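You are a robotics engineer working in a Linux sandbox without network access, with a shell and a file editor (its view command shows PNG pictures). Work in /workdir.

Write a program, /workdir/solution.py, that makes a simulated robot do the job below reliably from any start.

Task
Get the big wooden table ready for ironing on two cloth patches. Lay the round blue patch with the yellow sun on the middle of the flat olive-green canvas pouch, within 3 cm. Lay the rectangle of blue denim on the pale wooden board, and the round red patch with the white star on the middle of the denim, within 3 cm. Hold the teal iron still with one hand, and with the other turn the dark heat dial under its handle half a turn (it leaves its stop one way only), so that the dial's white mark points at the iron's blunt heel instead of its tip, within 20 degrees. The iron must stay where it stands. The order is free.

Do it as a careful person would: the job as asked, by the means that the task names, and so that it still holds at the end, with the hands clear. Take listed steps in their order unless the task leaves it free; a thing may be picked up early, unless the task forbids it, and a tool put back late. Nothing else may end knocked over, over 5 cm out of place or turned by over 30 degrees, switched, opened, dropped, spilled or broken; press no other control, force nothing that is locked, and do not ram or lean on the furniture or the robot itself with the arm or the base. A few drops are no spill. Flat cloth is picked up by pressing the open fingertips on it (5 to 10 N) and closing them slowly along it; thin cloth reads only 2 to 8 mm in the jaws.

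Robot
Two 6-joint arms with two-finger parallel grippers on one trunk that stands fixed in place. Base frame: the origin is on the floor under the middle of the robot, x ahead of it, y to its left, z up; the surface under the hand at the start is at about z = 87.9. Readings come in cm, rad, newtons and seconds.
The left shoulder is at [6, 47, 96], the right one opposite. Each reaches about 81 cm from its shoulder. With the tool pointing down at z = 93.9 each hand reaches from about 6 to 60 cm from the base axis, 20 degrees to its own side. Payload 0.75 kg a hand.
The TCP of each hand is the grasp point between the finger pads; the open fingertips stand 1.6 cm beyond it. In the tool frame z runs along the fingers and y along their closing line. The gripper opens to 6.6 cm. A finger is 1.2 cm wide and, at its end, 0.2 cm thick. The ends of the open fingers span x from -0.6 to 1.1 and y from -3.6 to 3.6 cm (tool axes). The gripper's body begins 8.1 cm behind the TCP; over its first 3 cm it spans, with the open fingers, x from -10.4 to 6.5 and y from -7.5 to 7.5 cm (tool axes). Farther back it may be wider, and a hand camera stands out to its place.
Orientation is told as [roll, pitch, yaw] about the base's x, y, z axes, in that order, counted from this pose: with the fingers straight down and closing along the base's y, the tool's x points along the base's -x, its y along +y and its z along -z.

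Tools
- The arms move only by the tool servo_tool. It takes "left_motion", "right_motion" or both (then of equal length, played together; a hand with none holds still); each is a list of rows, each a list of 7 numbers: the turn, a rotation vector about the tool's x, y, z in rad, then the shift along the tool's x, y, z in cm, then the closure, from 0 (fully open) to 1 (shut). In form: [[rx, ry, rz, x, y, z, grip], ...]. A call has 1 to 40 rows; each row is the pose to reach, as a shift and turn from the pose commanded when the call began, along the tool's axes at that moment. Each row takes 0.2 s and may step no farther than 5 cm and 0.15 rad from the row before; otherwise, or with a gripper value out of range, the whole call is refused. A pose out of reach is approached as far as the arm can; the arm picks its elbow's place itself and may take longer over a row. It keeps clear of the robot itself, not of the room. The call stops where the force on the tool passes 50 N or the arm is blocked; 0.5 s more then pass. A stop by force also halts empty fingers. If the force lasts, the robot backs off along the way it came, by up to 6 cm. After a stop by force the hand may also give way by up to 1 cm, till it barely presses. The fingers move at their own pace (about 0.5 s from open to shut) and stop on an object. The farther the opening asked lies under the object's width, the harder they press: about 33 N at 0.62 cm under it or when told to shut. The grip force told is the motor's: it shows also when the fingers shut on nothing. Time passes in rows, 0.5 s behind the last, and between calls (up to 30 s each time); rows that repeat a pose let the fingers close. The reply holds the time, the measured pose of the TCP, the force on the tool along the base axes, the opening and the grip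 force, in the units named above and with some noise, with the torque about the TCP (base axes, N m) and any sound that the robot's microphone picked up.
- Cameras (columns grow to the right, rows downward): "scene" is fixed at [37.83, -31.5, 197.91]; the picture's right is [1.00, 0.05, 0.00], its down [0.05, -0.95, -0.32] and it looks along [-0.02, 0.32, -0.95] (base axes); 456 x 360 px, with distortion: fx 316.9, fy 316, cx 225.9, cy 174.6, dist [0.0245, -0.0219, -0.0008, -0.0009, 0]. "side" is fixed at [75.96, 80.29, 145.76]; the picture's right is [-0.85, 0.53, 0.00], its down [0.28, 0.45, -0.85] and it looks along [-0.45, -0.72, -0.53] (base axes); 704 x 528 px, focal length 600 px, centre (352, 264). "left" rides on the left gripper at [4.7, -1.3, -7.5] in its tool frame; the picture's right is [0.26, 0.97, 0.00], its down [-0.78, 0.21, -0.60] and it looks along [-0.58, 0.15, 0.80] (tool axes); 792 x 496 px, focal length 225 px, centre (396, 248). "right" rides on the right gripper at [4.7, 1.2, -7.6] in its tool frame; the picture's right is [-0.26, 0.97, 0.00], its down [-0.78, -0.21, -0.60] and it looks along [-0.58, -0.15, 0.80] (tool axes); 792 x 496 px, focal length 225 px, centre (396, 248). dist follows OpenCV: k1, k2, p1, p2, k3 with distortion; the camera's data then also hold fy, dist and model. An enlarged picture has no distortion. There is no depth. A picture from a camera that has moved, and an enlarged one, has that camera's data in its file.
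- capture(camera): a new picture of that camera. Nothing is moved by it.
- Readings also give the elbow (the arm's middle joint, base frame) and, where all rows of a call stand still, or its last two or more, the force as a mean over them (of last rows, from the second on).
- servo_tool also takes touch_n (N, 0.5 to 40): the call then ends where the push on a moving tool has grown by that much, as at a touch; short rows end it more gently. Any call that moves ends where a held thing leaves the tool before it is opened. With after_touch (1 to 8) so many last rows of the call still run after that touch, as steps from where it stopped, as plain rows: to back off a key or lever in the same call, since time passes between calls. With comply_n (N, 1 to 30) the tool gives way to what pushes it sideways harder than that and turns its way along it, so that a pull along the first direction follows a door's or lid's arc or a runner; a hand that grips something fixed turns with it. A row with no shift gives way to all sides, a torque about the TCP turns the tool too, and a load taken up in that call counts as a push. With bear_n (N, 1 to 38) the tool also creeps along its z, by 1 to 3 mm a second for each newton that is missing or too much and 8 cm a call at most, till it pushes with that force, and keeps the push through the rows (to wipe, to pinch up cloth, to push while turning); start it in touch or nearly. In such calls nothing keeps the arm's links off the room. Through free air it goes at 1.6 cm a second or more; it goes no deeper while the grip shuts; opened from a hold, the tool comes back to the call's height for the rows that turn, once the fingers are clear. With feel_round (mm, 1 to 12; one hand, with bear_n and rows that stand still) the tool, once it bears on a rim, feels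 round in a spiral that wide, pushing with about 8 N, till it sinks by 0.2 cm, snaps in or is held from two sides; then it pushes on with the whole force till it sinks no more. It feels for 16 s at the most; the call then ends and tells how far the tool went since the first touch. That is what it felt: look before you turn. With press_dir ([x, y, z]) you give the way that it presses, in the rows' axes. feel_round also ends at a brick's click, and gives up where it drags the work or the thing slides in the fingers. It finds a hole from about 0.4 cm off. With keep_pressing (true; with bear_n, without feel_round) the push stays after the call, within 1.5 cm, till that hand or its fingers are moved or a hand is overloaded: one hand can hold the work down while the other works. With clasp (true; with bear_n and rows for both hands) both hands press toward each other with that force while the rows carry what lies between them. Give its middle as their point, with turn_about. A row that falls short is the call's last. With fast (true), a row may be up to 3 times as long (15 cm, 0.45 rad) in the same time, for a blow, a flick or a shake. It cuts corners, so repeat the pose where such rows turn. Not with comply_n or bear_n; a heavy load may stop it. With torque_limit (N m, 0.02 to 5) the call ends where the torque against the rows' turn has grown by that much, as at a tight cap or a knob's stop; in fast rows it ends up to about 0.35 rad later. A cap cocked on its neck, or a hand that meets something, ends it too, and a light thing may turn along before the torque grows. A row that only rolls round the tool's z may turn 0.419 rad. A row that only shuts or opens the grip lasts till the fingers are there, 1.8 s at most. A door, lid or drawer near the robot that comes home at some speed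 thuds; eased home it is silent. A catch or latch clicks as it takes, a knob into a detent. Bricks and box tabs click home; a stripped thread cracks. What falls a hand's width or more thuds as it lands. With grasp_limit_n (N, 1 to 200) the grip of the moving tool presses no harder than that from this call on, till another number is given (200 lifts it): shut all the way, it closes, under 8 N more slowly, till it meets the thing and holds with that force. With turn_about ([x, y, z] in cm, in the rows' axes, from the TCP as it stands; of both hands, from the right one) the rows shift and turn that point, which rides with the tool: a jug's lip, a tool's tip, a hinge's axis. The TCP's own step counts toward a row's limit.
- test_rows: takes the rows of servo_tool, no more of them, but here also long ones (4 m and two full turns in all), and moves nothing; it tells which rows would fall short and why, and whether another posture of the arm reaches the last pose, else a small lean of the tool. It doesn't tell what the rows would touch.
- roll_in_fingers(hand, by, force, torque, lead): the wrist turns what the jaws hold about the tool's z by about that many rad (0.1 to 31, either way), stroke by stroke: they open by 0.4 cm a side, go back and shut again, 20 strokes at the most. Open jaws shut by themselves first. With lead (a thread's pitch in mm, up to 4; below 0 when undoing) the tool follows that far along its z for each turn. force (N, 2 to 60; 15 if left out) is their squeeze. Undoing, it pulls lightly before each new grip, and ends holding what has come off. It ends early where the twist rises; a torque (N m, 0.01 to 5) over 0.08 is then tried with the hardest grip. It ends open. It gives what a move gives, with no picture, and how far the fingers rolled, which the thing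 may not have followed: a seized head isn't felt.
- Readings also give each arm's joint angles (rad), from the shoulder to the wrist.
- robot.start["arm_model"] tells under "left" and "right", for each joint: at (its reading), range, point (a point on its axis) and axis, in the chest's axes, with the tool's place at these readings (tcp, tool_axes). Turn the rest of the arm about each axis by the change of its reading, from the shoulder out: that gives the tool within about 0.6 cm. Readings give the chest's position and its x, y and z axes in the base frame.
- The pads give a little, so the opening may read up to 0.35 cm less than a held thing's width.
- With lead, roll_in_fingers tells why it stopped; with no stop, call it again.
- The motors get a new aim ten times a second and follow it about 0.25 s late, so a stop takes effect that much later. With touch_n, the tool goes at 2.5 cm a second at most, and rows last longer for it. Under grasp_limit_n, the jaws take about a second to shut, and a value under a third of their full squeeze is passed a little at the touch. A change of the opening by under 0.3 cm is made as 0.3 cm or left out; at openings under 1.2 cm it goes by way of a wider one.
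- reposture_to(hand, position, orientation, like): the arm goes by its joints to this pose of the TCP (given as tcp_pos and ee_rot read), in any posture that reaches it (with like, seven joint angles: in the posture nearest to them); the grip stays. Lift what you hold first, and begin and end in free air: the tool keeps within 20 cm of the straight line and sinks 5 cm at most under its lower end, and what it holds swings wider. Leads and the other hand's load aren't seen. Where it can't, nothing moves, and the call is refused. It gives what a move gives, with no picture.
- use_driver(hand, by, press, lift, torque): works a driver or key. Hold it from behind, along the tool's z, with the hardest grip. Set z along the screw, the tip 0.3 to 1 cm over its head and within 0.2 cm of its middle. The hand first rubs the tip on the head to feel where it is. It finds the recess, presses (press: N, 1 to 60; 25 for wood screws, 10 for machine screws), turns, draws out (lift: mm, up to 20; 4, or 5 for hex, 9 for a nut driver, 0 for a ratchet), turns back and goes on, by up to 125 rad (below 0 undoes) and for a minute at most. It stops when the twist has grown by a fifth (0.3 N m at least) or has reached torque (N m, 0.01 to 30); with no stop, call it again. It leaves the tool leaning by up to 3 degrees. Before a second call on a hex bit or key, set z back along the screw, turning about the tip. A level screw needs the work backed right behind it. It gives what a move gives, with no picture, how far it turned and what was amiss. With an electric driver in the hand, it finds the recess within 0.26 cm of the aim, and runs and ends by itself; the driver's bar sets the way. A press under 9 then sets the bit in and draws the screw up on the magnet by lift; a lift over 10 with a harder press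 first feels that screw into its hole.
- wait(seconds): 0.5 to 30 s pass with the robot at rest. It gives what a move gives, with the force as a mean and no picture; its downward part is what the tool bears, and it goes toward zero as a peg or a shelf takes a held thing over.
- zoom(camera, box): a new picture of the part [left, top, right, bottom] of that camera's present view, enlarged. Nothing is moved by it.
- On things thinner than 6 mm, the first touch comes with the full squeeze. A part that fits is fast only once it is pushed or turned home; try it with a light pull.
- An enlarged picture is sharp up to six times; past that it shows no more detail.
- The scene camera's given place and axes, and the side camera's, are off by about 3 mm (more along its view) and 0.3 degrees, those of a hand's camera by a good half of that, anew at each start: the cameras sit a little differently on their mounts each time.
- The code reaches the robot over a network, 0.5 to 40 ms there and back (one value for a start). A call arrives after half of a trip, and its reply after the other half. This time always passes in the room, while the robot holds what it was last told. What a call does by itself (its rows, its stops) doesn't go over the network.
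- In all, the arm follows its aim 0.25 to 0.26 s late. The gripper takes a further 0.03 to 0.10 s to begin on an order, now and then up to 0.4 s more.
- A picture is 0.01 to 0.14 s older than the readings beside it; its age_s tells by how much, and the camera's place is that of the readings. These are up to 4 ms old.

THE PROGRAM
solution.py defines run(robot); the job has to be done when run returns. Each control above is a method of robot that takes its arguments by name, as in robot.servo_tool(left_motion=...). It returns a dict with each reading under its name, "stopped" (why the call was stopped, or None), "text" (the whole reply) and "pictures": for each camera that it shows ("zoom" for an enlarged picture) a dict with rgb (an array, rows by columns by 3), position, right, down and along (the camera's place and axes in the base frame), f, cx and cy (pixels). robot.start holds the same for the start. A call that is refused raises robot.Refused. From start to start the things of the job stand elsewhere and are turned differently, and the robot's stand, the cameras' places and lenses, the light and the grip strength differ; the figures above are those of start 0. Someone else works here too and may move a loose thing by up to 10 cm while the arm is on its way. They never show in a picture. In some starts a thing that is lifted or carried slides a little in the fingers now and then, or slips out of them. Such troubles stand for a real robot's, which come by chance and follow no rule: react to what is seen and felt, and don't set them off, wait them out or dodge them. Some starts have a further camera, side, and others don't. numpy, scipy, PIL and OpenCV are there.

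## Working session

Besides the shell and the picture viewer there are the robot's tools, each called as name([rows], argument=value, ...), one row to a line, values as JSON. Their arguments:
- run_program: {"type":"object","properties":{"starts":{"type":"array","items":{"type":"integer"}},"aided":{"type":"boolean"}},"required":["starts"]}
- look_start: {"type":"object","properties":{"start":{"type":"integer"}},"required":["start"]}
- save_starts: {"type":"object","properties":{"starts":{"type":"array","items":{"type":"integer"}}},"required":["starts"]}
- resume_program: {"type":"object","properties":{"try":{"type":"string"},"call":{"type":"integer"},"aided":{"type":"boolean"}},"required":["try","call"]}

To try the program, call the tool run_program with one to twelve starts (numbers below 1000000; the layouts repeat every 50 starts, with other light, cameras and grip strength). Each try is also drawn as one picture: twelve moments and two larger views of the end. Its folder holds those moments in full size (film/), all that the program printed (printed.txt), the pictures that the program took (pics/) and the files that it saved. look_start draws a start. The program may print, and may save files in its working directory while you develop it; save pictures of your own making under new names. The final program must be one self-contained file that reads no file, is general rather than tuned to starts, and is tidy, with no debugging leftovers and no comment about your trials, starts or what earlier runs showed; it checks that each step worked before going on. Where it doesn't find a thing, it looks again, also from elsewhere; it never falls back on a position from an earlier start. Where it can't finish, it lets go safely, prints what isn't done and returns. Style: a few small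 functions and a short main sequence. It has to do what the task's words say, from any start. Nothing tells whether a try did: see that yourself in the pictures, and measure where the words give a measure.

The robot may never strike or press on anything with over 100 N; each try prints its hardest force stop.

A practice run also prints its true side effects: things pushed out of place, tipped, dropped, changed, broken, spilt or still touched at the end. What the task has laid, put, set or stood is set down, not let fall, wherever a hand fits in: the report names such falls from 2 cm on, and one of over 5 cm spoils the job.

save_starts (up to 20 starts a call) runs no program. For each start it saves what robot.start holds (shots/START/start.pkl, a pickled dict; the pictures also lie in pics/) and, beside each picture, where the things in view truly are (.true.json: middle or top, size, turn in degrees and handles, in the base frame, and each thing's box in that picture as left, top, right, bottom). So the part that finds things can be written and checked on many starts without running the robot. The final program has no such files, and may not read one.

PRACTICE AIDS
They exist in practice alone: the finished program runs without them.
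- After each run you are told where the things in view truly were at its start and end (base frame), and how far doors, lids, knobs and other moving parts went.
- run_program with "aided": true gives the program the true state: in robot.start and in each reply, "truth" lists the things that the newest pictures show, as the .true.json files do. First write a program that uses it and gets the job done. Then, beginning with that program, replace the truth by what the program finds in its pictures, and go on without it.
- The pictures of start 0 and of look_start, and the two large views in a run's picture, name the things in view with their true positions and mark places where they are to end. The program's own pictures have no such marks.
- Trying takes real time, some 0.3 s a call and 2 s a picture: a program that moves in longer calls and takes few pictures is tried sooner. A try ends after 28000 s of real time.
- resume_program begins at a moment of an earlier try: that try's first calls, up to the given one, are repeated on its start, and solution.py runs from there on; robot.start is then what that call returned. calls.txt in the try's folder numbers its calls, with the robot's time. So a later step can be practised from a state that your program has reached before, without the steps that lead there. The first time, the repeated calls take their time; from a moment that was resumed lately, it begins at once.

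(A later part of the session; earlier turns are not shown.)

```bash
cd /workdir && ls . src dev && wc -l src/*.py && cat src/a_geometry.py src/b_vision.py
```

```text
.:
__pycache__
dev
pics
runs
shots
solution.py
src
start0

dev:
aid.py
bundle.py
bundle2.py
col.py
dbg.py
e0.py
e1.py
e2.py
e3.py
e4.py
e5.py
ed.py
find.py
g0.png
g1.png
gt.pkl
iron.pkl
kin.py
lay.py
lg
lib.py
m1.py
m2.py
m3.py
mk
prof.py
sheet.py
t1.py
t2.py
t3.py
t4.py
t5.py
t6.py
t7.py
t8.py
tpose.py
v.png
vis.py

src:
a_geometry.py
b_vision.py
c_arm.py
d_work.py
e_patch.py
f_denim.py
  198 src/a_geometry.py
  177 src/b_vision.py
  157 src/c_arm.py
  129 src/d_work.py
   55 src/e_patch.py
  115 src/f_denim.py
  831 total
"""Lay out two patches and a piece of denim for ironing, and turn the iron's heat dial.

Lengths are in cm, angles in rad, and poses are 4 x 4 matrices in the base frame.
"""
import copy
import itertools

import cv2
import numpy as np
from numpy.linalg import inv, norm
from scipy.spatial import ConvexHull
from scipy.spatial.transform import Rotation


class Setback(Exception):
    """A step did not go as it should and has to be started again."""


# ---------------------------------------------------------------- geometry

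UP = np.array([0.0, 0.0, 1.0])


def about_y(angle):
    c, s = np.cos(angle), np.sin(angle)
    return np.array([[c, 0, s], [0, 1, 0], [-s, 0, c]])


def about_z(angle):
    c, s = np.cos(angle), np.sin(angle)
    return np.array([[c, -s, 0], [s, c, 0], [0, 0, 1]])


def toward(heading):
    return about_z(heading)[:, 0]


def heading_of(vector):
    return np.arctan2(vector[1], vector[0])


def wrapped(angle, period=2 * np.pi):
    return (angle + period / 2) % period - period / 2


def frame(axes, at, point=(0, 0, 0)):
    """The pose with these axes that has its own `point` at `at`."""
    pose = np.eye(4)
    pose[:3, :3], pose[:3, 3] = axes, at - axes @ point
    return pose


def shifted(pose, by):
    return frame(pose[:3, :3], pose[:3, 3] + by)


def placed(pose, points):
    return np.asarray(points) @ pose[:3, :3].T + pose[:3, 3]


def turn_of(pose):
    return Rotation.from_matrix(pose[:3, :3]).as_rotvec()


def way(start, end):
    """How far apart two poses are; a turn counts as the way that it makes the wrist go."""
    return max(norm((end - start)[:3, 3]), 18 * norm(turn_of(inv(start) @ end)))


def between(start, end, share):
    turn = Rotation.from_rotvec(share * turn_of(inv(start) @ end)).as_matrix()
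    return frame(start[:3, :3] @ turn, start[:3, 3] + share * (end - start)[:3, 3])


def eased(count):
    """Shares of a way that begins and ends slowly."""
    return (1 - np.cos(np.pi * np.arange(1, count + 1) / count)) / 2


# ---------------------------------------------------------------- the things

def ring(radius, z, x=0.0, y=0.0):
    return np.array([radius * toward(a) + (x, y, z) for a in np.arange(24) * np.pi / 12])


def ball(radius, z=0.0, x=0.0):
    return np.vstack([ring(radius * np.cos(a), z + radius * np.sin(a), x) for a in np.linspace(-1.5, 1.5, 9)])


def slab(length, width, *heights):
    return np.array(list(itertools.product((-length / 2, length / 2), (-width / 2, width / 2), heights)))


DIAL_X, DIAL_FOOT, DIAL_TOP = 1.5, 7.55, 8.3
HANDLE = np.array([(1.96, 6.3, -6.95), (1.74, 10.9, -5.8), (1.46, 12.6, -4.3),
                   (1.33, 13.3, 8.6), (1.65, 10.9, 11.6), (1.92, 7.6, 11.9)])  # radius, z, x


def iron_parts():
    """The iron's convex parts with their colours; its x runs from the tip to the heel."""
    half = np.array([(-13.8, 0, 1.5), (-12.1, 1.25, 0.75), (-6.7, 3.15, 0.75), (-1.6, 4.35, 0.55), (4, 5.4, 0.8),
                     (9, 5.7, 0.55), (14.1, 5.5, 1.45), (-12, 0, 4.5), (-8, 2.1, 4), (-2, 3.7, 4.55),
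                     (14, 5.15, 4.85), (-8, 0, 7.5), (0.4, 1.7, 7.6), (2.2, 3.25, 6.85), (13.55, 4.1, 7.1)])
    knots = [ring(*HANDLE[0]), *(ball(*knot) for knot in HANDLE[1:-1]), ring(*HANDLE[-1])]
    parts = [("teal", [half, half * (1, -1, 1)]),
             ("dark", [ring(2.03, DIAL_FOOT, DIAL_X), ring(1.93, DIAL_TOP - 0.1, DIAL_X)])]
    parts += [("white", pair) for pair in zip(knots, knots[1:])]
    parts += [("dark", [ring(0.55, 13.7, -4, y), ring(0.55, 14.5, -4, y)]) for y in (-0.83, 0.83)]
    return [(colour, np.vstack(points)) for colour, points in parts]


DISC = np.vstack([ring(3.4, 0.03), ring(3.5, 0.15), ring(3.4, 0.3)])
DENIM_LENGTH = 11.0
SHAPES = {
    "iron": iron_parts(),
    "pouch": [("olive", np.vstack([ball(0.8) + corner for corner in slab(15.4, 10.4, 0.8, 1.2)]))],
    "board": [("pale", slab(24, 14, 1.95, 2))],
    "denim": [("blue", slab(DENIM_LENGTH, 8.5, 0, 0.3))],
    "blue patch": [("blue", DISC)],
    "red patch": [("red", DISC)],
}
HULLS = {name: [ConvexHull(points).equations for _, points in parts] for name, parts in SHAPES.items()}

# Mixes of a view's channels in which each colour stands out from what lies round it.
TINTS = {"blue": (-1, 0, 1, 0), "red": (1, -1, 0, 0), "olive": (-1.6, 1.6, -0.6, 0), "pale": (-1.6, 3, -1.1, 0),
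         "teal": (-1.6, 1.6, 0, 0), "white": (0.7, -0.3, 0.9, 0), "dark": (-1, 0.4, 0, 0), "wood": (0, 0, 0, 1)}


def outside(planes, points):
    """How far the points lie outside a convex hull, given by its planes."""
    return (points @ planes[:, :-1].T + planes[:, -1]).max(-1)


class Thing:
    """Something of known shape, with the middle of its foot `at` and its length along `yaw`."""

    def __init__(self, name, at, yaw):
        self.name, self.at, self.yaw = name, np.array(at, float), yaw
        self.match = self.seen = 0.0

    @property
    def pose(self):
        return frame(about_z(self.yaw), self.at)

    @property
    def top(self):
        return self.at + UP * SHAPES[self.name][0][1][:, 2].max()

    def beyond_rim(self, points):
        """How far the points lie outside it, seen from above."""
        footprint = ConvexHull(SHAPES[self.name][0][1][:, :2]).equations
        return outside(footprint, placed(inv(self.pose), points)[..., :2])

    def distance(self, points):
        return np.min([outside(hull, placed(inv(self.pose), points)) for hull in HULLS[self.name]], axis=0)

    def outline(self, view):
        """Points on its outline in a view, with their outward normals in the picture and their tints."""
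        parts = [(colour, placed(self.pose, corners)) for colour, corners in SHAPES[self.name]]
        hulls = [ConvexHull(view.project(corners), qhull_options="QJ") for _, corners in parts]
        found = []
        for i, ((colour, corners), hull) in enumerate(zip(parts, hulls)):
            loop = np.r_[hull.vertices, hull.vertices[0]]
            sides = np.diff(hull.points[loop], axis=0)
            lengths = np.clip(norm(sides, axis=1), 1e-9, 600)
            marks = np.arange(0, lengths.sum(), 4)
            k, share = np.divmod(np.interp(marks, np.r_[0, lengths.cumsum()], np.arange(len(loop))), 1)
            k = np.minimum(k.astype(int), len(sides) - 1)
            first, second = corners[loop[k]], corners[loop[k + 1]]
            points = first + share[:, None] * (second - first)
            normals = sides[k, ::-1] * (1, -1) / (norm(sides[k], axis=1, keepdims=True) + 1e-9)
            keep = np.minimum(view.depth(first), view.depth(second)) > 1
            for j, (other_colour, _) in enumerate(parts):
                if j > i or (j < i and other_colour == colour):
                    keep &= outside(hulls[j].equations, view.project(points) + normals) > 0
            found.append((points[keep], normals[keep], np.tile(TINTS[colour], (keep.sum(), 1))))
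        return [np.vstack(column) for column in zip(*found)]


class Table(Thing):
    """The table top: `at` lies on its near edge and `yaw` points across it."""

    def beyond_rim(self, points):
        return (self.at - points) @ toward(self.yaw)

    def distance(self, points):
        return np.maximum(points[..., 2] - self.at[2], self.beyond_rim(points))

    def outline(self, view):
        points = placed(self.pose, [(0, y, 0) for y in np.arange(-55, 55, 0.7)])
        points = points[view.depth(points) > 3]
        along, inward = (view.project(points + toward(self.yaw + a) / 10) - view.project(points)
                         for a in (np.pi / 2, 0))
        normals = along[:, ::-1] * (1, -1) / norm(along, axis=1, keepdims=True)
        normals *= -np.sign((normals * inward).sum(1, keepdims=True))
        return points, normals, np.tile(TINTS["wood"], (len(points), 1))


# ---------------------------------------------------------------- seeing

CELL = 0.35
GRID = np.dstack(np.meshgrid(np.arange(10, 82, CELL), np.arange(-70, 76, CELL), indexing="ij"))
CONTRASTS = {"iron": 0.4, "pouch": 0.3, "board": 0.15, "denim": 0.4, "blue patch": 0.3, "red patch": 0.2}


class View:
    """A picture, as log red, log green, log blue and warmth, with the pose of its camera."""

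    def __init__(self, picture):
        axes = np.array([picture["right"], picture["down"], picture["along"]]).T
        self.pose = frame(axes, np.array(picture["position"]))
        self.focal = np.array([picture["f"], picture.get("fy", picture["f"])])
        self.centre = np.array([picture["cx"], picture["cy"]]) - 0.5
        rgb = picture["rgb"]
        self.size = np.array(rgb.shape[1::-1])
        if "dist" in picture:
            lens = np.r_[np.c_[np.diag(self.focal), self.centre], [[0, 0, 1]]]
            rgb = cv2.undistort(rgb, lens, np.array(picture["dist"], float))
        rgb = cv2.GaussianBlur(np.float32(rgb), (0, 0), 0.7)
        self.channels = np.dstack([np.log(rgb + 25), rgb @ np.float32([1.25, 0, -1]) / 200])
        top = rgb.max(2)
        self.black = np.float32((top < 85) & (top - rgb.min(2) < 10 + 0.2 * top))

    def depth(self, points):
        return (points - self.pose[:3, 3]) @ self.pose[:3, 2]

    def project(self, points):
        local = placed(inv(self.pose), points)
        return local[..., :2] / np.maximum(local[..., 2:], 0.5) * self.focal + self.centre

    def colour(self, pixels):
        return cv2.remap(self.channels, np.float32(pixels), None, cv2.INTER_LINEAR, borderMode=cv2.BORDER_REPLICATE)

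    def shows(self, pixels):
        """Whether the pixels lie in the picture and off the black robot."""
        return cv2.remap(self.black, np.float32(pixels), None, cv2.INTER_LINEAR, borderValue=1) < 0.3

    def box_round(self, points):
        """The part of the picture that holds the points, or None where they lie outside it."""
        pixels = self.project(points)
        low, high = np.clip([pixels.min(0), pixels.max(0)], 0, self.size).astype(int)
        return [*low.tolist(), *high.tolist()] if min(high - low) >= 16 else None


def edges(view, thing, reach):
    """Points of the outline that have an edge within `reach` pixels, with normal, offset and weight."""
    points, normals, tints = thing.outline(view)
    thing.match = thing.seen = 0.0
    if not len(points):
        return points, normals, np.zeros(0), np.zeros(0)
    steps, spacing = np.linspace(-1.4 * reach, 1.4 * reach, 29, retstep=True)
    pixels = view.project(points)[:, None] + steps[:, None] * normals[:, None]
    along = normals[:, None, ::-1] * (1, -1)
    shade = np.mean([(view.colour(pixels + k * along) * tints[:, None]).sum(2) for k in (-1.3, 0, 1.3)], axis=0)
    window = np.ones((1, 9), np.uint8)
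    if isinstance(thing, Table):  # the robot's own stand may lie right behind the table's edge
        window[:, 2:] = 0
    seen = cv2.erode(np.uint8(view.shows(pixels)), window)
    drop = cv2.filter2D(shade, -1, np.array([[1, 2, 3, 3, 0, -3, -3, -2, -1]]) / 9)
    k = (drop * seen)[:, 4:-4].argmax(1) + 4
    before, peak, after = (drop[np.arange(len(k)), k + d] for d in (-1, 0, 1))
    offsets = steps[k] + spacing * np.clip((before - after) / (2 * (before - 2 * peak + after) - 1e-9), -1, 1)
    seen = seen[:, 14] > 0
    good = seen & (peak >= np.maximum(before, after)) & (peak > 0.03)
    thing.seen = seen.mean()
    thing.match = (good & (abs(offsets) < reach / 2)).sum() / max(seen.sum(), 1)
    return points[good], normals[good], offsets[good], np.minimum(peak[good] / 0.12, 1)


def fit(view, things, reaches, plays, camera_play=(1e-6, 1e-6)):
    """Move the things and the camera, each within its play, till the outlines lie on the picture's edges."""
    play = np.r_[np.repeat(camera_play, 3), np.outer(plays, (1, 1, 0.1)).ravel()]
    total = np.zeros(len(play))
    for reach in reaches:
        axes, eye = view.pose[:3, :3], view.pose[:3, 3]
        equations = []
        for i, thing in enumerate(things):
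            points, normals, offsets, weights = edges(view, thing, reach)
            local = (points - eye) @ axes
            gain = normals * view.focal / local[:, 2:]
            gain = np.c_[gain, -(gain * local[:, :2]).sum(1) / local[:, 2]] @ axes.T
            rows = np.zeros((len(points), len(play)))
            rows[:, :6] = -np.c_[gain, np.cross(points - eye, gain)]
            rows[:, 6 + 3 * i:9 + 3 * i] = np.c_[gain[:, :2], np.cross(points - thing.at, gain)[:, 2]]
            equations.append((rows, offsets, weights))
        rows, offsets, weights = (np.concatenate(column) for column in zip(*equations))
        step = np.zeros(len(play))
        for scale in reach * np.array([2, 1, 0.5, 0.3, 0.3]):
            trust = weights / (1 + ((offsets - rows @ step) / scale) ** 2) ** 2 / (reach / 2) ** 2
            step = np.linalg.solve(rows.T * trust @ rows + np.diag(play ** -2),
                                   rows.T * trust @ offsets - total / play ** 2)
        total += step
        view.pose = frame(Rotation.from_rotvec(step[3:6]).as_matrix() @ axes, eye + step[:3])
        for thing, (x, y, yaw) in zip(things, step[6:].reshape(-1, 3)):
            thing.at, thing.yaw = thing.at + (x, y, 0), thing.yaw + yaw


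def from_above(view, colour, height):
    """The picture's tint on GRID at a height, and where it is seen."""
    pixels = view.project(np.dstack([GRID, np.full(GRID.shape[:2], height)]))
    return view.colour(pixels) @ np.float32(TINTS[colour]), np.float32(view.shows(pixels))


def stencils(name, yaw):
    """The cells just inside a thing's rim, and the cells that have another colour."""
    half = int((norm(SHAPES[name][0][1][:, :2], axis=1).max() + 2) / CELL)
    axis = np.arange(-half, half + 1) * CELL
    beyond = Thing(name, (0, 0, 0), yaw).beyond_rim(np.dstack(np.meshgrid(axis, axis, 0, indexing="ij")))
    inner, outer = beyond < 0, (beyond >= 0) & (beyond < 1.6)
    if name != "iron":
        inner &= beyond > -2.2
    if name.endswith("patch"):
        outer |= beyond < -2.6
    return np.float32(inner / inner.sum()), np.float32(outer / outer.sum())


def candidates(view, name, table_height, count=3):
    """The likeliest places of a thing in a view, each with a score."""
    colour, corners = SHAPES[name][0]
    shade, seen = from_above(view, colour, table_height + corners[:, 2].mean())

    def statistics(stencil):
        share, first, second = (cv2.filter2D(seen * shade ** k, -1, stencil, borderType=0) for k in range(3))
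        share = np.maximum(share, 1e-3)
        return share, first / share, np.maximum(second / share - (first / share) ** 2, 0)

    def score(yaw):
        (seen_in, mean_in, spread_in), (seen_out, mean_out, spread_out) = map(statistics, stencils(name, yaw))
        step = mean_in - mean_out
        clearness = step / np.sqrt(step ** 2 + 2 * (spread_in + spread_out) + CONTRASTS[name] ** 2 / 4)
        return clearness * np.clip(np.minimum(seen_out + 0.2, seen_in) / 0.7, 0, 1)

    yaws = np.radians(np.arange(0, 360 if name == "iron" else 1 if name.endswith("patch") else 180, 7.5))
    scores, found = np.array([score(yaw) for yaw in yaws]), []
    for _ in range(count):
        k, i, j = np.unravel_index(scores.argmax(), scores.shape)
        found.append((scores[k, i, j], Thing(name, (*GRID[i, j], table_height), yaws[k])))
        scores[:, norm(GRID - GRID[i, j], axis=2) < 6] = -1
    return found


def find_table(view, height):
    """The long straight line ahead of the robot at which the wood begins."""
    shade, _ = from_above(view, "wood", height)
    rise = np.clip(cv2.filter2D(shade, -1, np.array([[-1, -1, -1, 0, 1, 1, 1]]).T / 3), -0.3, 0.6)
    columns = np.flatnonzero(abs(GRID[0, :, 1]) < 55)

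    def strength(line):
        row, yaw = line
        rows = np.round(row - np.tan(yaw) * GRID[0, columns, 1] / CELL).astype(int)
        return rise[np.clip(rows, 0, len(rise) - 1), columns].mean()

    row, yaw = max(itertools.product(range(len(rise) // 2), np.arange(-0.3, 0.3, 0.005)), key=strength)
    table = Table("table", (GRID[row, 0, 0], 0, height), yaw)
    fit(view, [table], (4, 3, 3), [1])
    return table


def mark_turn(view, iron, expected):
    """How far the dial's mark is turned clockwise from the iron's tip, or None where glare hides it."""
    turns = np.radians(np.arange(-16, 290, 2))
    dial = placed(iron.pose, (DIAL_X, 0, DIAL_TOP + 0.1))

    def along_mark(aside):
        bar = np.linspace((0.9, aside, 0), (1.55, aside, 0), 9)
        return view.colour(view.project(np.array([dial + bar @ about_z(iron.yaw + np.pi - t).T for t in turns])))

    def ridge(width):
        left, right = ((along_mark(0) - along_mark(aside))[..., 0] for aside in (width, -width))
        return np.percentile(np.minimum(left, right), 30, axis=1)

    strength = np.maximum(ridge(0.2), ridge(0.3)) / (1 + (turns - expected) ** 2)
    return turns[strength.argmax()] if strength.max() > 0.06 else None
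```

```bash
cd /workdir && cat src/c_arm.py src/d_work.py
```

```text
# ---------------------------------------------------------------- the arms

UPPER_ARM, UPPER_ARM_LEAN, FOREARM, HAND = 30.587, 0.196, 30.0, 19.97
# The joints' ranges, less the postures with a straight elbow or wrist.
LOWEST = np.array([-3.0, -1.8, 0.5, -3.0, 0.15, -3.0])
HIGHEST = np.array([3.0, 1.2, 2.95, 3.0, 2.15, 3.0])
# How far the six joints' readings and the shoulder's x, y and z in the survey are apt to be off.
DOUBTS = np.array([0.02, 0.02, 0.02, 0.04, 0.04, 0.04, 0.6, 0.6, 0.6])
OPEN = 6.6
TIPS = np.array([0, 0, 1.6])
# Balls (x, y, z, radius) that fill a finger, counted from its inner face, and the rest of the hand.
FINGER_BALLS = np.array([(0, 0.1, 1.1, 0.5), (0, 0.4, -0.9, 1.2), (-1.6, 1, -4, 1.1), (1.6, 1, -4, 1.1),
                         (0, 1, -6.5, 2)])
HAND_BALLS = np.array([*((0, y, -8.7, 2.2) for y in (-6, -3, 0, 3, 6)), (5.3, -1, -8.3, 1.6), (5.3, 1, -8.3, 1.6),
                       (-8.5, 0, -11.3, 3.1), *((0, 0, z, 3.8) for z in (-12, -16, -20))])


def pointing(heading, dip=np.pi / 2, roll=0.0):
    """Tool axes with the fingers along `heading`, `dip` below level; unrolled, the camera is underneath."""
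    return about_z(heading) @ about_y(np.pi / 2 + dip) @ about_z(roll)


def gaps(balls, others):
    """How far each ball is from the nearest of the others."""
    apart = norm(balls[..., :, None, :3] - others[..., None, :, :3], axis=-1)
    return (apart - others[..., None, :, 3]).min(-1) - balls[..., 3]


class Arm:
    """One arm. Its joint angles and poses are the readings, put right by what the hand's camera has seen."""

    def __init__(self, robot, side):
        self.robot, self.side, self.reading = robot, side, robot.start
        self.sign = 1 if side == "left" else -1
        self.shoulder = np.array([6.0, 47.0 * self.sign, 96.0])
        self.offsets = np.zeros(6)
        self.opening = OPEN

    def read(self, name):
        return np.array(self.reading[f"{self.side}_{name}"])

    @property
    def joints(self):
        signs = (-self.sign, 1, 1, -self.sign, 1, -self.sign)
        return self.read("joint angles")[[0, 1, 3, 4, 5, 6]] * signs + self.offsets

    @property
    def read_pose(self):
        return frame(Rotation.from_euler("xyz", self.read("ee_rot")).as_matrix() @ pointing(0), self.read("tcp_pos"))

    @property
    def pose(self):
        return self.forward(self.joints)

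    def calibrate(self, seen):
        """Change the joints' offsets and the shoulder's place as little as explains where the hand is seen."""
        def change(pose):
            return np.r_[(pose - self.pose)[:3, 3], turn_of(pose @ inv(self.pose))]

        for _ in range(2):
            gains = np.array([change(self.forward(self.joints + step)) / 1e-4 for step in 1e-4 * np.eye(6)])
            gains = np.c_[gains.T, np.eye(6, 3)] * DOUBTS
            update = DOUBTS * (gains.T @ np.linalg.solve(gains @ gains.T + 1e-6 * np.eye(6), change(seen)))
            self.offsets, self.shoulder = self.offsets + update[:6], self.shoulder + update[6:]

    def elbow(self, joints):
        return self.shoulder + UPPER_ARM * about_z(joints[0]) @ about_y(joints[1] + UPPER_ARM_LEAN) @ UP

    def forward(self, joints):
        waist, lift, bend, roll, pitch, spin = joints
        forearm = about_z(waist) @ about_y(lift + bend)
        hand = forearm @ about_z(roll) @ about_y(pitch) @ about_z(spin)
        return frame(hand, self.elbow(joints) + (FOREARM * forearm + HAND * hand) @ UP)

    def inverse(self, pose):
        """The joint angles for a pose; beyond the arm's reach they have a straight elbow."""
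        wrist = placed(pose, -HAND * UP) - self.shoulder
        fold = np.arccos(min((wrist @ wrist - UPPER_ARM ** 2 - FOREARM ** 2) / (2 * UPPER_ARM * FOREARM), 1))
        lift = np.arccos(wrist[2] / norm(wrist)) - np.arctan2(np.sin(fold), UPPER_ARM / FOREARM + np.cos(fold))
        rest = (about_z(heading_of(wrist)) @ about_y(lift + fold)).T @ pose[:3, :3]
        return np.array([heading_of(wrist), lift - UPPER_ARM_LEAN, fold + UPPER_ARM_LEAN, heading_of(rest[:, 2]),
                         np.arccos(np.clip(rest[2, 2], -1, 1)), np.arctan2(rest[2, 1], -rest[2, 0])])

    def leeway(self, pose):
        """The least that any joint has left to go at a pose; below 0 it is out of reach."""
        joints = self.inverse(pose)
        return min(*(joints - LOWEST), *(HIGHEST - joints))

    def balls(self, joints):
        """Balls that fill the open hand and the forearm; the first four are the fingers' ends."""
        pose = self.forward(joints)
        finger = FINGER_BALLS + (0, OPEN / 2, 0, 0)
        hand = np.r_[np.c_[finger, finger * (1, -1, 1, 1)].reshape(-1, 4), HAND_BALLS]
        forearm = np.linspace(placed(pose, -HAND * UP), self.elbow(joints), 7)
        return np.r_[np.c_[placed(pose, hand[:, :3]), hand[:, 3]], np.c_[forearm, np.full(7, 3.3)]]

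    def play(self, path, openings=None, **options):
        """Go through a list of joint angles; a call that ends early or elsewhere is a setback."""
        openings = np.broadcast_to(self.opening if openings is None else openings, len(path))
        marks = [(self.forward(self.joints - self.offsets), self.opening)]
        for joints, opening in zip(path, openings):
            last, pose = marks[-1][0], self.forward(joints - self.offsets)
            count = int(way(last, pose) / 2.6) + 1
            marks += [(between(last, pose, (k + 1) / count), opening) for k in range(count)]
        for first in range(0, len(marks) - 1, 40):
            (start, _), *part = marks[first:first + 41]
            steps = [(inv(start) @ pose, opening) for pose, opening in part]
            rows = np.array([[*turn_of(step), *step[:3, 3], 1 - opening / OPEN] for step, opening in steps])
            self.reading = self.robot.servo_tool(**{f"{self.side}_motion": rows.tolist()}, **options)
            end, self.opening = part[-1]
            if self.reading["stopped"] or way(self.forward(self.joints - self.offsets), end) > 4:
                raise Setback(f"the {self.side} arm was stopped: {self.reading['stopped'] or 'it fell short'}")

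    def follow(self, poses, openings=None, **options):
        self.play([self.inverse(pose) for pose in poses], openings, **options)

    def glide(self, pose, stride=1.5, **options):
        """Go straight to a pose, by about `stride` a row."""
        shares = eased(int(way(self.pose, pose) / stride) + 2)
        self.follow([between(self.pose, pose, share) for share in shares], **options)

    def settle(self, pose):
        """Glide to a pose, and again while the soft joints rest off it."""
        for _ in range(3):
            self.glide(pose, stride=1.0)
            if norm((pose - self.pose)[:3, 3]) < 0.2:
                break
        if way(self.pose, pose) > 1.3:
            raise Setback(f"the {self.side} hand did not get where it was sent")

    def bearing(self, force):
        """The options with which a call presses down."""
        return {"bear_n": force, "press_dir": (-self.pose[2, :3]).tolist()}

    def touch_down(self, force, **options):
        self.follow([self.pose] * 10, **self.bearing(force), **options)

    def set_jaws(self, opening, rows=1, **options):
        self.follow([self.pose] * rows, np.linspace(self.opening, opening, rows + 1)[1:], **options)

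    def grip(self, what, force, least, most, **options):
        """Shut the jaws and check that they have met something of the right width."""
        self.set_jaws(0, grasp_limit_n=force, **options)
        self.check_grip(what, least, most)

    def release(self):
        """Open fully. Jaws that hold ignore a small change of the opening, so ease the squeeze first."""
        for force in (1, 200, 1):
            if self.opening == 0 or self.read("gripper_force") > 2:
                self.set_jaws(0, grasp_limit_n=force)
                self.set_jaws(OPEN)

    def check_grip(self, what, least, most):
        if not least <= self.read("finger_gap") <= most:
            raise Setback(f"the {what} is not in the jaws, which read {self.read('finger_gap'):.1f} cm")


# ---------------------------------------------------------------- the workplace

NOMINAL_HEIGHT = 88.0  # the table's height in the survey; each hand's camera finds its own height above it
BASES = {"denim": ("board",), "blue patch": ("pouch",), "red patch": ("board", "denim")}


class Workplace:
    """Both arms and what is known of the things on the table."""

    def __init__(self, robot):
        self.robot = robot
        self.arms = [Arm(robot, "left"), Arm(robot, "right")]
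        self.things = {"table": find_table(View(robot.start["pictures"]["scene"]), NOMINAL_HEIGHT)}
        self.dial_turn = 0.0

    def __getitem__(self, name):
        if name not in self.things:
            raise Setback(f"the {name} is nowhere to be seen")
        return self.things[name]

    def capture(self, camera):
        return View(self.robot.capture(camera=camera)["pictures"][camera])

    def zoom(self, camera, box):
        return View(self.robot.zoom(camera=camera, box=box)["pictures"]["zoom"])

    def survey(self):
        """Take the hands out of the way and find everything anew."""
        for arm in self.arms:
            self.park(arm)
        view = self.capture("scene")
        self.things = {"table": find_table(view, NOMINAL_HEIGHT)}
        for name in SHAPES:
            self.search(name, view, lambda box: self.zoom("scene", box))

    def search(self, name, view, enlarge):
        """Take the likeliest place in a view at which an enlarged picture shows the thing's outline."""
        for _, thing in candidates(view, name, NOMINAL_HEIGHT):
            box = view.box_round(placed(thing.pose, slab(*np.ptp(SHAPES[name][0][1], axis=0)[:2] + 8, 0, 8)))
            if box is None:
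                continue
            close_up = enlarge(box)
            centimetre = close_up.focal[0] / close_up.depth(thing.at)
            self.rest_on_base(thing, close_up)
            fit(close_up, [thing], centimetre * np.array([2, 1.2, 0.7, 0.5, 0.5]), [2])
            if thing.match > 0.6 and thing.seen > 0.4:
                self.things[name] = thing
                return

    def rest_on_base(self, thing, view):
        """Move a thing along the line of sight up onto what it lies on."""
        for base in (self.things[name] for name in BASES.get(thing.name, ()) if name in self.things):
            sight = view.pose[:3, 3] - thing.at
            raised = thing.at + sight * (base.top - thing.at)[2] / sight[2]
            if base.beyond_rim(raised) < 0:
                thing.at = raised

    def hand_view(self, arm, box=None):
        view = self.capture(arm.side) if box is None else self.zoom(arm.side, box)
        view.pose = arm.pose @ inv(arm.read_pose) @ view.pose
        return view

    def look(self, arm, *wanted, reaches=(30, 20, 12, 7, 4, 4)):
        """Put the hand's pose and the wanted things right by the hand's camera."""
        view = self.hand_view(arm)
        mount = inv(view.pose) @ arm.pose
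        landmarks = [copy.copy(thing) for thing in self.things.values() if thing not in wanted]
        fit(view, [*wanted, *landmarks], reaches, [1] * len(wanted) + [0.3] * len(landmarks), (1, 0.04))
        for thing in wanted:
            if thing.match < 0.45 or thing.seen < 0.1:
                raise Setback(f"the {thing.name} is not where it was")
        arm.calibrate(view.pose @ mount)
        return view

    def clearance(self, balls):
        """How far each ball is from the table and the things on it."""
        return np.min([thing.distance(balls[..., :3]) for thing in self.things.values()], axis=0) - balls[..., 3]

    def ease(self, arm, *poses):
        """A score for how freely an arm can take these poses; below 0 it cannot."""
        leeway = min(arm.leeway(pose) for pose in poses)
        if leeway < 0:
            return -np.inf
        room = min(self.clearance(arm.balls(arm.inverse(pose))[4:]).min() for pose in poses)
        return min(room, 3) + 10 * min(leeway, 0.3) if room > 0.3 else -np.inf

    def travel(self, arm, pose, room=3.0):
        """Go to a pose by the joints, with the shoulder raised just enough to keep clear of everything."""
        start, end = arm.joints, arm.inverse(pose)
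        other = next(other.balls(other.joints) for other in self.arms if other is not arm)

        def route(lift):
            shares = eased(int(max(abs(end - start).sum() / 0.09, 45 * lift)) + 3)[:, None]
            across = np.clip((shares - lift / 3) / (1 - 2 * lift / 3), 0, 1)
            raised = np.minimum(3 * np.minimum(shares, 1 - shares), lift)
            return start + across * (end - start) - raised * np.eye(6)[1]

        def freedom(path):
            balls = np.array([arm.balls(joints) for joints in path])
            free = np.minimum(self.clearance(balls), gaps(balls, other)).min(1)
            return min(free.min(), room, 0.9 * free[0], 0.9 * free[-1])

        lift = max(np.arange(0, 0.8, 0.06), key=lambda lift: freedom(route(lift)) - lift)
        arm.play(route(lift))

    def approach(self, arm, thing, pose, offsets):
        """Come up to a pose that goes with a thing, by way of offsets from it, and look at each but the last."""
        relative = inv(thing.pose) @ pose
        self.travel(arm, shifted(pose, offsets[0]))
        for offset in offsets[1:]:
            self.look(arm, thing)
            arm.settle(shifted(thing.pose @ relative, offset))

    def park(self, arm):
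        pose = frame(pointing(0.8 * arm.sign, 1.47), arm.shoulder + (16, 17 * arm.sign, 20))
        if norm((pose - arm.pose)[:3, 3]) > 4:
            self.travel(arm, pose)

    def arm_for(self, *things):
        return min(self.arms, key=lambda arm: max(norm(thing.at - arm.shoulder) for thing in things))


def best(options, score, what):
    scores = [score(option) for option in options]
    if max(scores, default=-np.inf) == -np.inf:
        raise Setback(f"there is no room or reach to {what}")
    return options[np.argmax(scores)]
```

```bash
cd /workdir && cat src/e_patch.py src/f_denim.py; for f in dev/mk dev/aid.py dev/dbg.py dev/m1.py dev/lg dev/ed.py dev/lib.py dev/sheet.py; do echo "## $f"; cat $f; done
```

```text
# ---------------------------------------------------------------- the patches

HEADINGS = np.radians(np.arange(-180, 180, 15))
PATCH_GRIP = (4.5, 6.58)


def take_patch(work, arm, patch):
    """A patch is stiff and wider than the jaws: wedge its rim between the fingertips and pinch it there."""
    neighbours = [thing for thing in work.things.values()
                  if thing is not patch and thing.at[2] == patch.at[2] and not isinstance(thing, Table)]

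    def score(pose):
        tracks = placed(pose, [(x, y, TIPS[2]) for x in (-0.6, 1, 2.6) for y in (-3.6, 3.6)])
        room = min(2, -work["table"].beyond_rim(tracks).max(), *(n.beyond_rim(tracks).min() for n in neighbours))
        return work.ease(arm, pose, shifted(pose, 7 * UP)) + 3 * room - 15 * abs(pose[2, 0])

    poses = [frame(pointing(heading, np.pi / 2 - lean), patch.at + 3 * toward(heading), TIPS)
             for heading in HEADINGS for lean in (0, 0.15, -0.15, 0.3, -0.3)]
    pose = best(poses, lambda pose: score(pose) - 0.2 * abs(arm.inverse(pose)[5]), f"take the {patch.name}")
    work.approach(arm, patch, pose, (7 * UP, 1.8 * UP, 0.5 * UP))
    arm.touch_down(2)
    inward = np.cross(arm.pose[:3, 1], -UP)
    arm.glide(shifted(arm.pose, 2.4 * inward), stride=0.4, **arm.bearing(2))
    arm.grip(patch.name, 12, *PATCH_GRIP)
    del work.things[patch.name]
    arm.glide(shifted(arm.pose, 3.5 * UP))
    arm.check_grip(patch.name, *PATCH_GRIP)


def put_patch(work, arm, name, base):
    """Set the held patch down on the middle of its base and draw the fingers off its rim."""
    ahead = 0.6 + np.sqrt(3.5 ** 2 - (arm.read("finger_gap") / 2) ** 2)

    def score(pose):
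        spin = abs(arm.inverse(pose) - arm.joints)[5]
        return work.ease(arm, pose, shifted(pose, 6 * UP - 2 * pose[:3, 0])) - 10 * abs(pose[2, 0]) + 4 * pose[2, 0] - 0.3 * spin

    poses = [frame(pointing(heading, np.pi / 2 - lean), base.top + ahead * toward(heading), TIPS)
             for heading in HEADINGS for lean in (0, 0.15, -0.15, 0.3, -0.3, -0.45)]
    work.approach(arm, base, best(poses, score, f"lay the {name}"), (2 * UP, 0.5 * UP))
    arm.check_grip(name, *PATCH_GRIP)
    arm.touch_down(2)
    arm.release()
    outward = np.cross(arm.pose[:3, 1], UP)
    arm.glide(shifted(arm.pose, 1.5 * outward + 2 * UP), stride=0.6)
    arm.glide(shifted(arm.pose, 3 * UP))


def lay_patch(work, name):
    patch, base = work[name], work[BASES[name][-1]]
    arm = work.arm_for(patch, base)
    take_patch(work, arm, patch)
    put_patch(work, arm, name, base)


# ---------------------------------------------------------------- the denim

INSET = 1.7  # how far inside the table's edge the denim's middle stays while its end overhangs
DENIM_DIP = 0.6
LOWER_TIP = np.array([0, OPEN / 2, TIPS[2]])


def slide(work, arm, thing, goal, finger_offset):
    """Press the fingertips on a flat thing and draw it to the place and turn of `goal`."""
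    thing.yaw = goal.yaw + wrapped(thing.yaw - goal.yaw, np.pi)
    back = thing.pose @ inv(goal.pose)

    def score(end):
        poses = [shifted(pose, height * UP) for pose in (end, back @ end) for height in (0, 7)]
        return work.ease(arm, *poses) - 10 * abs(end[2, 0]) - 0.5 * abs(arm.inverse(end)[5])

    ends = [frame(pointing(heading, np.pi / 2 - lean), goal.top + finger_offset, TIPS)
            for heading in HEADINGS for lean in (0, 0.15, 0.3)]
    start = back @ best(ends, score, f"slide the {thing.name}")
    arm.opening = 5.0
    work.approach(arm, thing, start, (7 * UP, 2 * UP, 0.5 * UP))
    arm.touch_down(5)
    for _ in range(3):
        before = arm.pose
        arm.glide(goal.pose @ inv(thing.pose) @ before, stride=0.9, **arm.bearing(5))
        dragged = arm.pose @ inv(before) @ thing.pose
        thing.at[:2], thing.yaw = dragged[:2, 3], heading_of(dragged[:3, 0])
        work.look(arm, thing)
        if norm(thing.at - goal.at) < 0.4 and abs(wrapped(thing.yaw - goal.yaw)) < 0.15:
            break
    arm.glide(shifted(arm.pose, 6 * UP))


def scoop(heading, tip, dip=DENIM_DIP):
    """The pose with one finger above the other and the lower one's tip at `tip`."""
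    return frame(pointing(heading, dip, -np.pi / 2), tip, LOWER_TIP)


def scoop_under(denim, table):
    """The scooping pose with the lower finger under the denim's overhanging end."""
    back = (0.9 - table.beyond_rim(denim.at)) / np.cos(denim.yaw - table.yaw)
    return scoop(denim.yaw, denim.at - back * toward(denim.yaw) - 2.6 * UP)


def slide_over_edge(work, arm, denim):
    table = work["table"]
    others = [thing for thing in work.things.values() if thing not in (denim, table)]
    nearest = denim.at + (INSET + table.beyond_rim(denim.at)) * toward(table.yaw)

    def score(goal):
        rim = placed(goal.pose, ring(7, 0))
        room = min(1, *(thing.beyond_rim(rim).min() for thing in others))
        under = scoop_under(goal, table)
        ease = work.ease(arm, under, shifted(under, -8 * under[:3, 2]))
        return ease + 0.5 * room - 0.1 * norm(goal.at - nearest) - 2 * abs(goal.yaw - table.yaw)

    goals = [Thing(denim.name, nearest + along * toward(table.yaw + np.pi / 2), table.yaw - slant)
             for along in (0, 3, 6, 9, 12, 16) for slant in (0.3, 0.45, 0.6)]
    slide(work, arm, denim, best(goals, score, "slide the denim to the edge"), 1.2 * toward(table.yaw))


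def take_denim(work, arm, denim):
    """The denim is stiff and wider than the jaws: take its overhanging end by its faces."""
    table = work["table"]
    for back in (8, 4, 0):
        under = scoop_under(denim, table)
        pose = shifted(under, -back * under[:3, 2])
        if back == 8:
            work.travel(arm, pose)
        else:
            arm.settle(pose)
        work.look(arm, denim, table)
        peek(work,denim.at)
    arm.settle(shifted(pose, 5 * UP + 0.7 * toward(denim.yaw)))
    peek(work,denim.at)
    arm.set_jaws(1.2, rows=8, grasp_limit_n=200)
    arm.grip(denim.name, 200, 0, 1)
    peek(work,denim.at)
    del work.things[denim.name]
    arm.glide(shifted(arm.pose, 3.5 * UP + 2 * toward(table.yaw)))
    peek(work,denim.at); work.capture(arm.side)


def put_denim(work, arm, board):
    """Rest the far edge on the board, lower the near edge on the lower finger and draw that out."""
    def at(heading, back, height, dip=DENIM_DIP):
        return scoop(heading, board.top - back * toward(heading) + height * UP, dip)

    def score(heading):
        way = [between(arm.pose, at(heading, 3.3, 4), share) for share in eased(6)]
        return (work.ease(arm, *way, at(heading, 4, 0.5), at(heading, 8, 0.5, 1.0))
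                - 2 * abs(wrapped(heading - board.yaw, np.pi / 2)))

    heading = best(board.yaw + np.radians(np.arange(0, 360, 7.5)), score, "lay the denim")
    arm.glide(at(heading, 3.3, 4))
    work.look(arm, board)
    arm.settle(at(heading, 3.3, 2.6))
    peek(work,board.top)
    arm.set_jaws(OPEN, rows=10)
    peek(work,board.top)
    arm.settle(at(heading, 4, 0.5))
    peek(work,board.top)
    arm.glide(at(heading, 8, 0.5, 1.0), stride=0.7)
    peek(work,board.top)
    arm.glide(shifted(arm.pose, 5 * UP))


def lay_denim(work):
    denim, board = work["denim"], work["board"]
    arm = work.arm_for(denim, board)
    slide_over_edge(work, arm, denim)
    take_denim(work, arm, denim)
    put_denim(work, arm, board)


## dev/mk
#!/bin/bash
cd /workdir; if [ -z "$1" ]; then cat src/*.py > solution.py; else cat src/*.py dev/aid.py dev/dbg.py dev/$1.py > solution.py; fi; python3 -m py_compile solution.py && wc -l solution.py
## dev/aid.py
np.set_printoptions(precision=2,suppress=True,linewidth=200)
TRUE={'blue patch':'iron-on patch','red patch':'sew-on patch','denim':'stiffened denim cuff','board':'sanded sign board','pouch':'stiff canvas pouch','iron':'iron'}
def true_things(truth):
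    T={t['name']:t for t in truth}
    return {k:Thing(k,[*T[v]['centre'][:2],T[v]['foot_top_z'][0]],np.radians(T[v]['yaw']+(90 if k=='denim' else 0))) for k,v in TRUE.items() if v in T}
def draw(view,things,z=1):
    im=cv2.resize(np.clip(np.exp(view.channels[...,:3])-25,0,255).astype(np.uint8)[...,::-1],None,fx=z,fy=z)
    for t in things:
        for u in view.project(t.outline(view)[0]):
            if abs(u).max()<5000: cv2.circle(im,tuple(int(round((v+.5)*z-.5)) for v in u),1,(255,0,255),-1)
    return im
def load(f):
    import json
    p=json.load(open(f[:-4]+'.json')); p['rgb']=cv2.imread(f)[...,::-1]; return p
## dev/dbg.py

# ======== debugging wrapper (development only)
import functools, sys, os
LOG=open('log.txt','w'); TR={}; NP=[0]
def log(*a): print(*a,file=LOG,flush=True)
def tstr(k):
    t=TR.get(TRUE.get(k,k))
    return '-' if not t else f"{t['centre']} yaw {t.get('yaw')} tilt {t.get('tilt')} {t.get('now','')}"
class Spy:
    def __init__(s,r): s.r=r; s.start=r.start; s.Refused=r.Refused; s.n=0
    def __getattr__(s,name):
        def call(**kw):
            s.n+=1; o=getattr(s.r,name)(**kw); TR.update({t['name']:t for t in o.get('truth') or []})
            if name=='servo_tool':
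                f=sys._getframe(1); st=[]
                while f and f.f_code.co_name not in('run','main'): st.append(f.f_code.co_name); f=f.f_back
                for h in('left','right'):
                    if h+'_motion' in kw: log(s.n,o['time_s'],h[0],'<'.join(st[1:4]),len(kw[h+'_motion']),np.round(kw[h+'_motion'][-1][3:],1),o[h+'_tcp_pos'],'F',o[h+'_contact_force'],'gap',o[h+'_finger_gap'],o[h+'_gripper_force'],o['stopped'] or '',*[f'{k}={v}' for k,v in o.items() if not k.startswith(('left','right','chest','time','text','stopped','truth','pictures'))])
            return o
        return call
_fit=fit
def fit(view,things,reaches,plays,camera_play=(1e-6,1e-6)):
    p0=view.pose.copy(); a0=[t.at.copy() for t in things]; _fit(view,things,reaches,plays,camera_play); NP[0]+=1
    hand=camera_play[0]>1e-3
    log('  fit',NP[0],*(['cam',(view.pose-p0)[:3,3],np.degrees(turn_of(view.pose@inv(p0))).round(1)] if hand else []),*[f'| {t.name} m{t.match:.2f} s{t.seen:.2f}'+(f' at {t.at} {np.degrees(t.yaw):.0f} d{norm(t.at-a):.1f} true {tstr(t.name)}' if p>=1 else '') for t,a,p in zip(things,a0,plays) if t.seen>0 or p>=1])
    if hand or things[0].match<.75: cv2.imwrite(f'fit{NP[0]:03d}.jpg',draw(view,things))
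def peek(work,at,r=9,cam='side'):
    if cam not in work.robot.start['pictures']: cam='scene'
    box=View(work.robot.start['pictures'][cam]).box_round(at+slab(1.4*r,1.4*r,-r/3,r/2))
    if box:
        NP[0]+=1; cv2.imwrite(f'peek{NP[0]:03d}.jpg',work.robot.zoom(camera=cam,box=box)['pictures']['zoom']['rgb'][...,::-1])
## dev/m1.py
def run(robot):
    robot=Spy(robot); work=Workplace(robot)
    for k in range(3):
        try:
            work.survey()
            if norm((work['denim'].at-work['board'].at)[:2])<4: break
            lay_denim(work)
        except Setback as e:
            print(e); log('SETBACK',e)
            for a in work.arms: a.release()
## dev/lg
#!/bin/bash
# lg RUN [from to]: log without scene fits and parking
grep -v -e "fit [0-9]* |" -e "park" /workdir/runs/$1/log.txt | sed -e 's/<[a-z_]*<[a-z_]* / /' -e 's/  */ /g' -e 's/, /,/g' -e 's/ tilt 0//' | cut -c1-${W:-210} | sed -n "${2:-1},${3:-999}p"
## dev/ed.py
def sub(f,a,b,c=1):
    f='/workdir/'+f; s=open(f).read(); assert a in s,a
    assert c==0 or s.count(a)==1,('many',a)
    open(f,'w').write(s.replace(a,b))
## dev/lib.py
import sys,glob,pickle,json,time,os; sys.path.insert(0,'/workdir/dev')
from lay import truth,start; from sheet import sheet
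for f in sorted(glob.glob('/workdir/src/[a-z]_*.py')): exec(compile(open(f).read(),f,'exec'))
exec(open('/workdir/dev/aid.py').read())
## dev/sheet.py
import cv2,glob,sys,numpy as np,os
def sheet(files,cols=4,w=480,out='/workdir/dev/v.png'):
    ims=[]
    for f in files:
        im=cv2.imread(f) if isinstance(f,str) else f
        h=int(w*0.7); s=min(w/im.shape[1],h/im.shape[0]); r=cv2.resize(im,None,fx=s,fy=s,interpolation=cv2.INTER_AREA)
        c=np.zeros((h,w,3),np.uint8); c[:r.shape[0],:r.shape[1]]=r[:h,:w]
        if isinstance(f,str): cv2.putText(c,f.split('/')[-3][-8:]+'/'+os.path.basename(f)[:-4] if f.count('/')>1 else f,(3,14),0,0.45,(255,0,255),1)
        ims.append(c)
    while len(ims)%cols: ims.append(ims[0]*0)
    cv2.imwrite(out,np.vstack([np.hstack(ims[i:i+cols]) for i in range(0,len(ims),cols)]))
if __name__=='__main__':
    sheet(sys.argv[3:],int(sys.argv[1]),int(sys.argv[2]))
```

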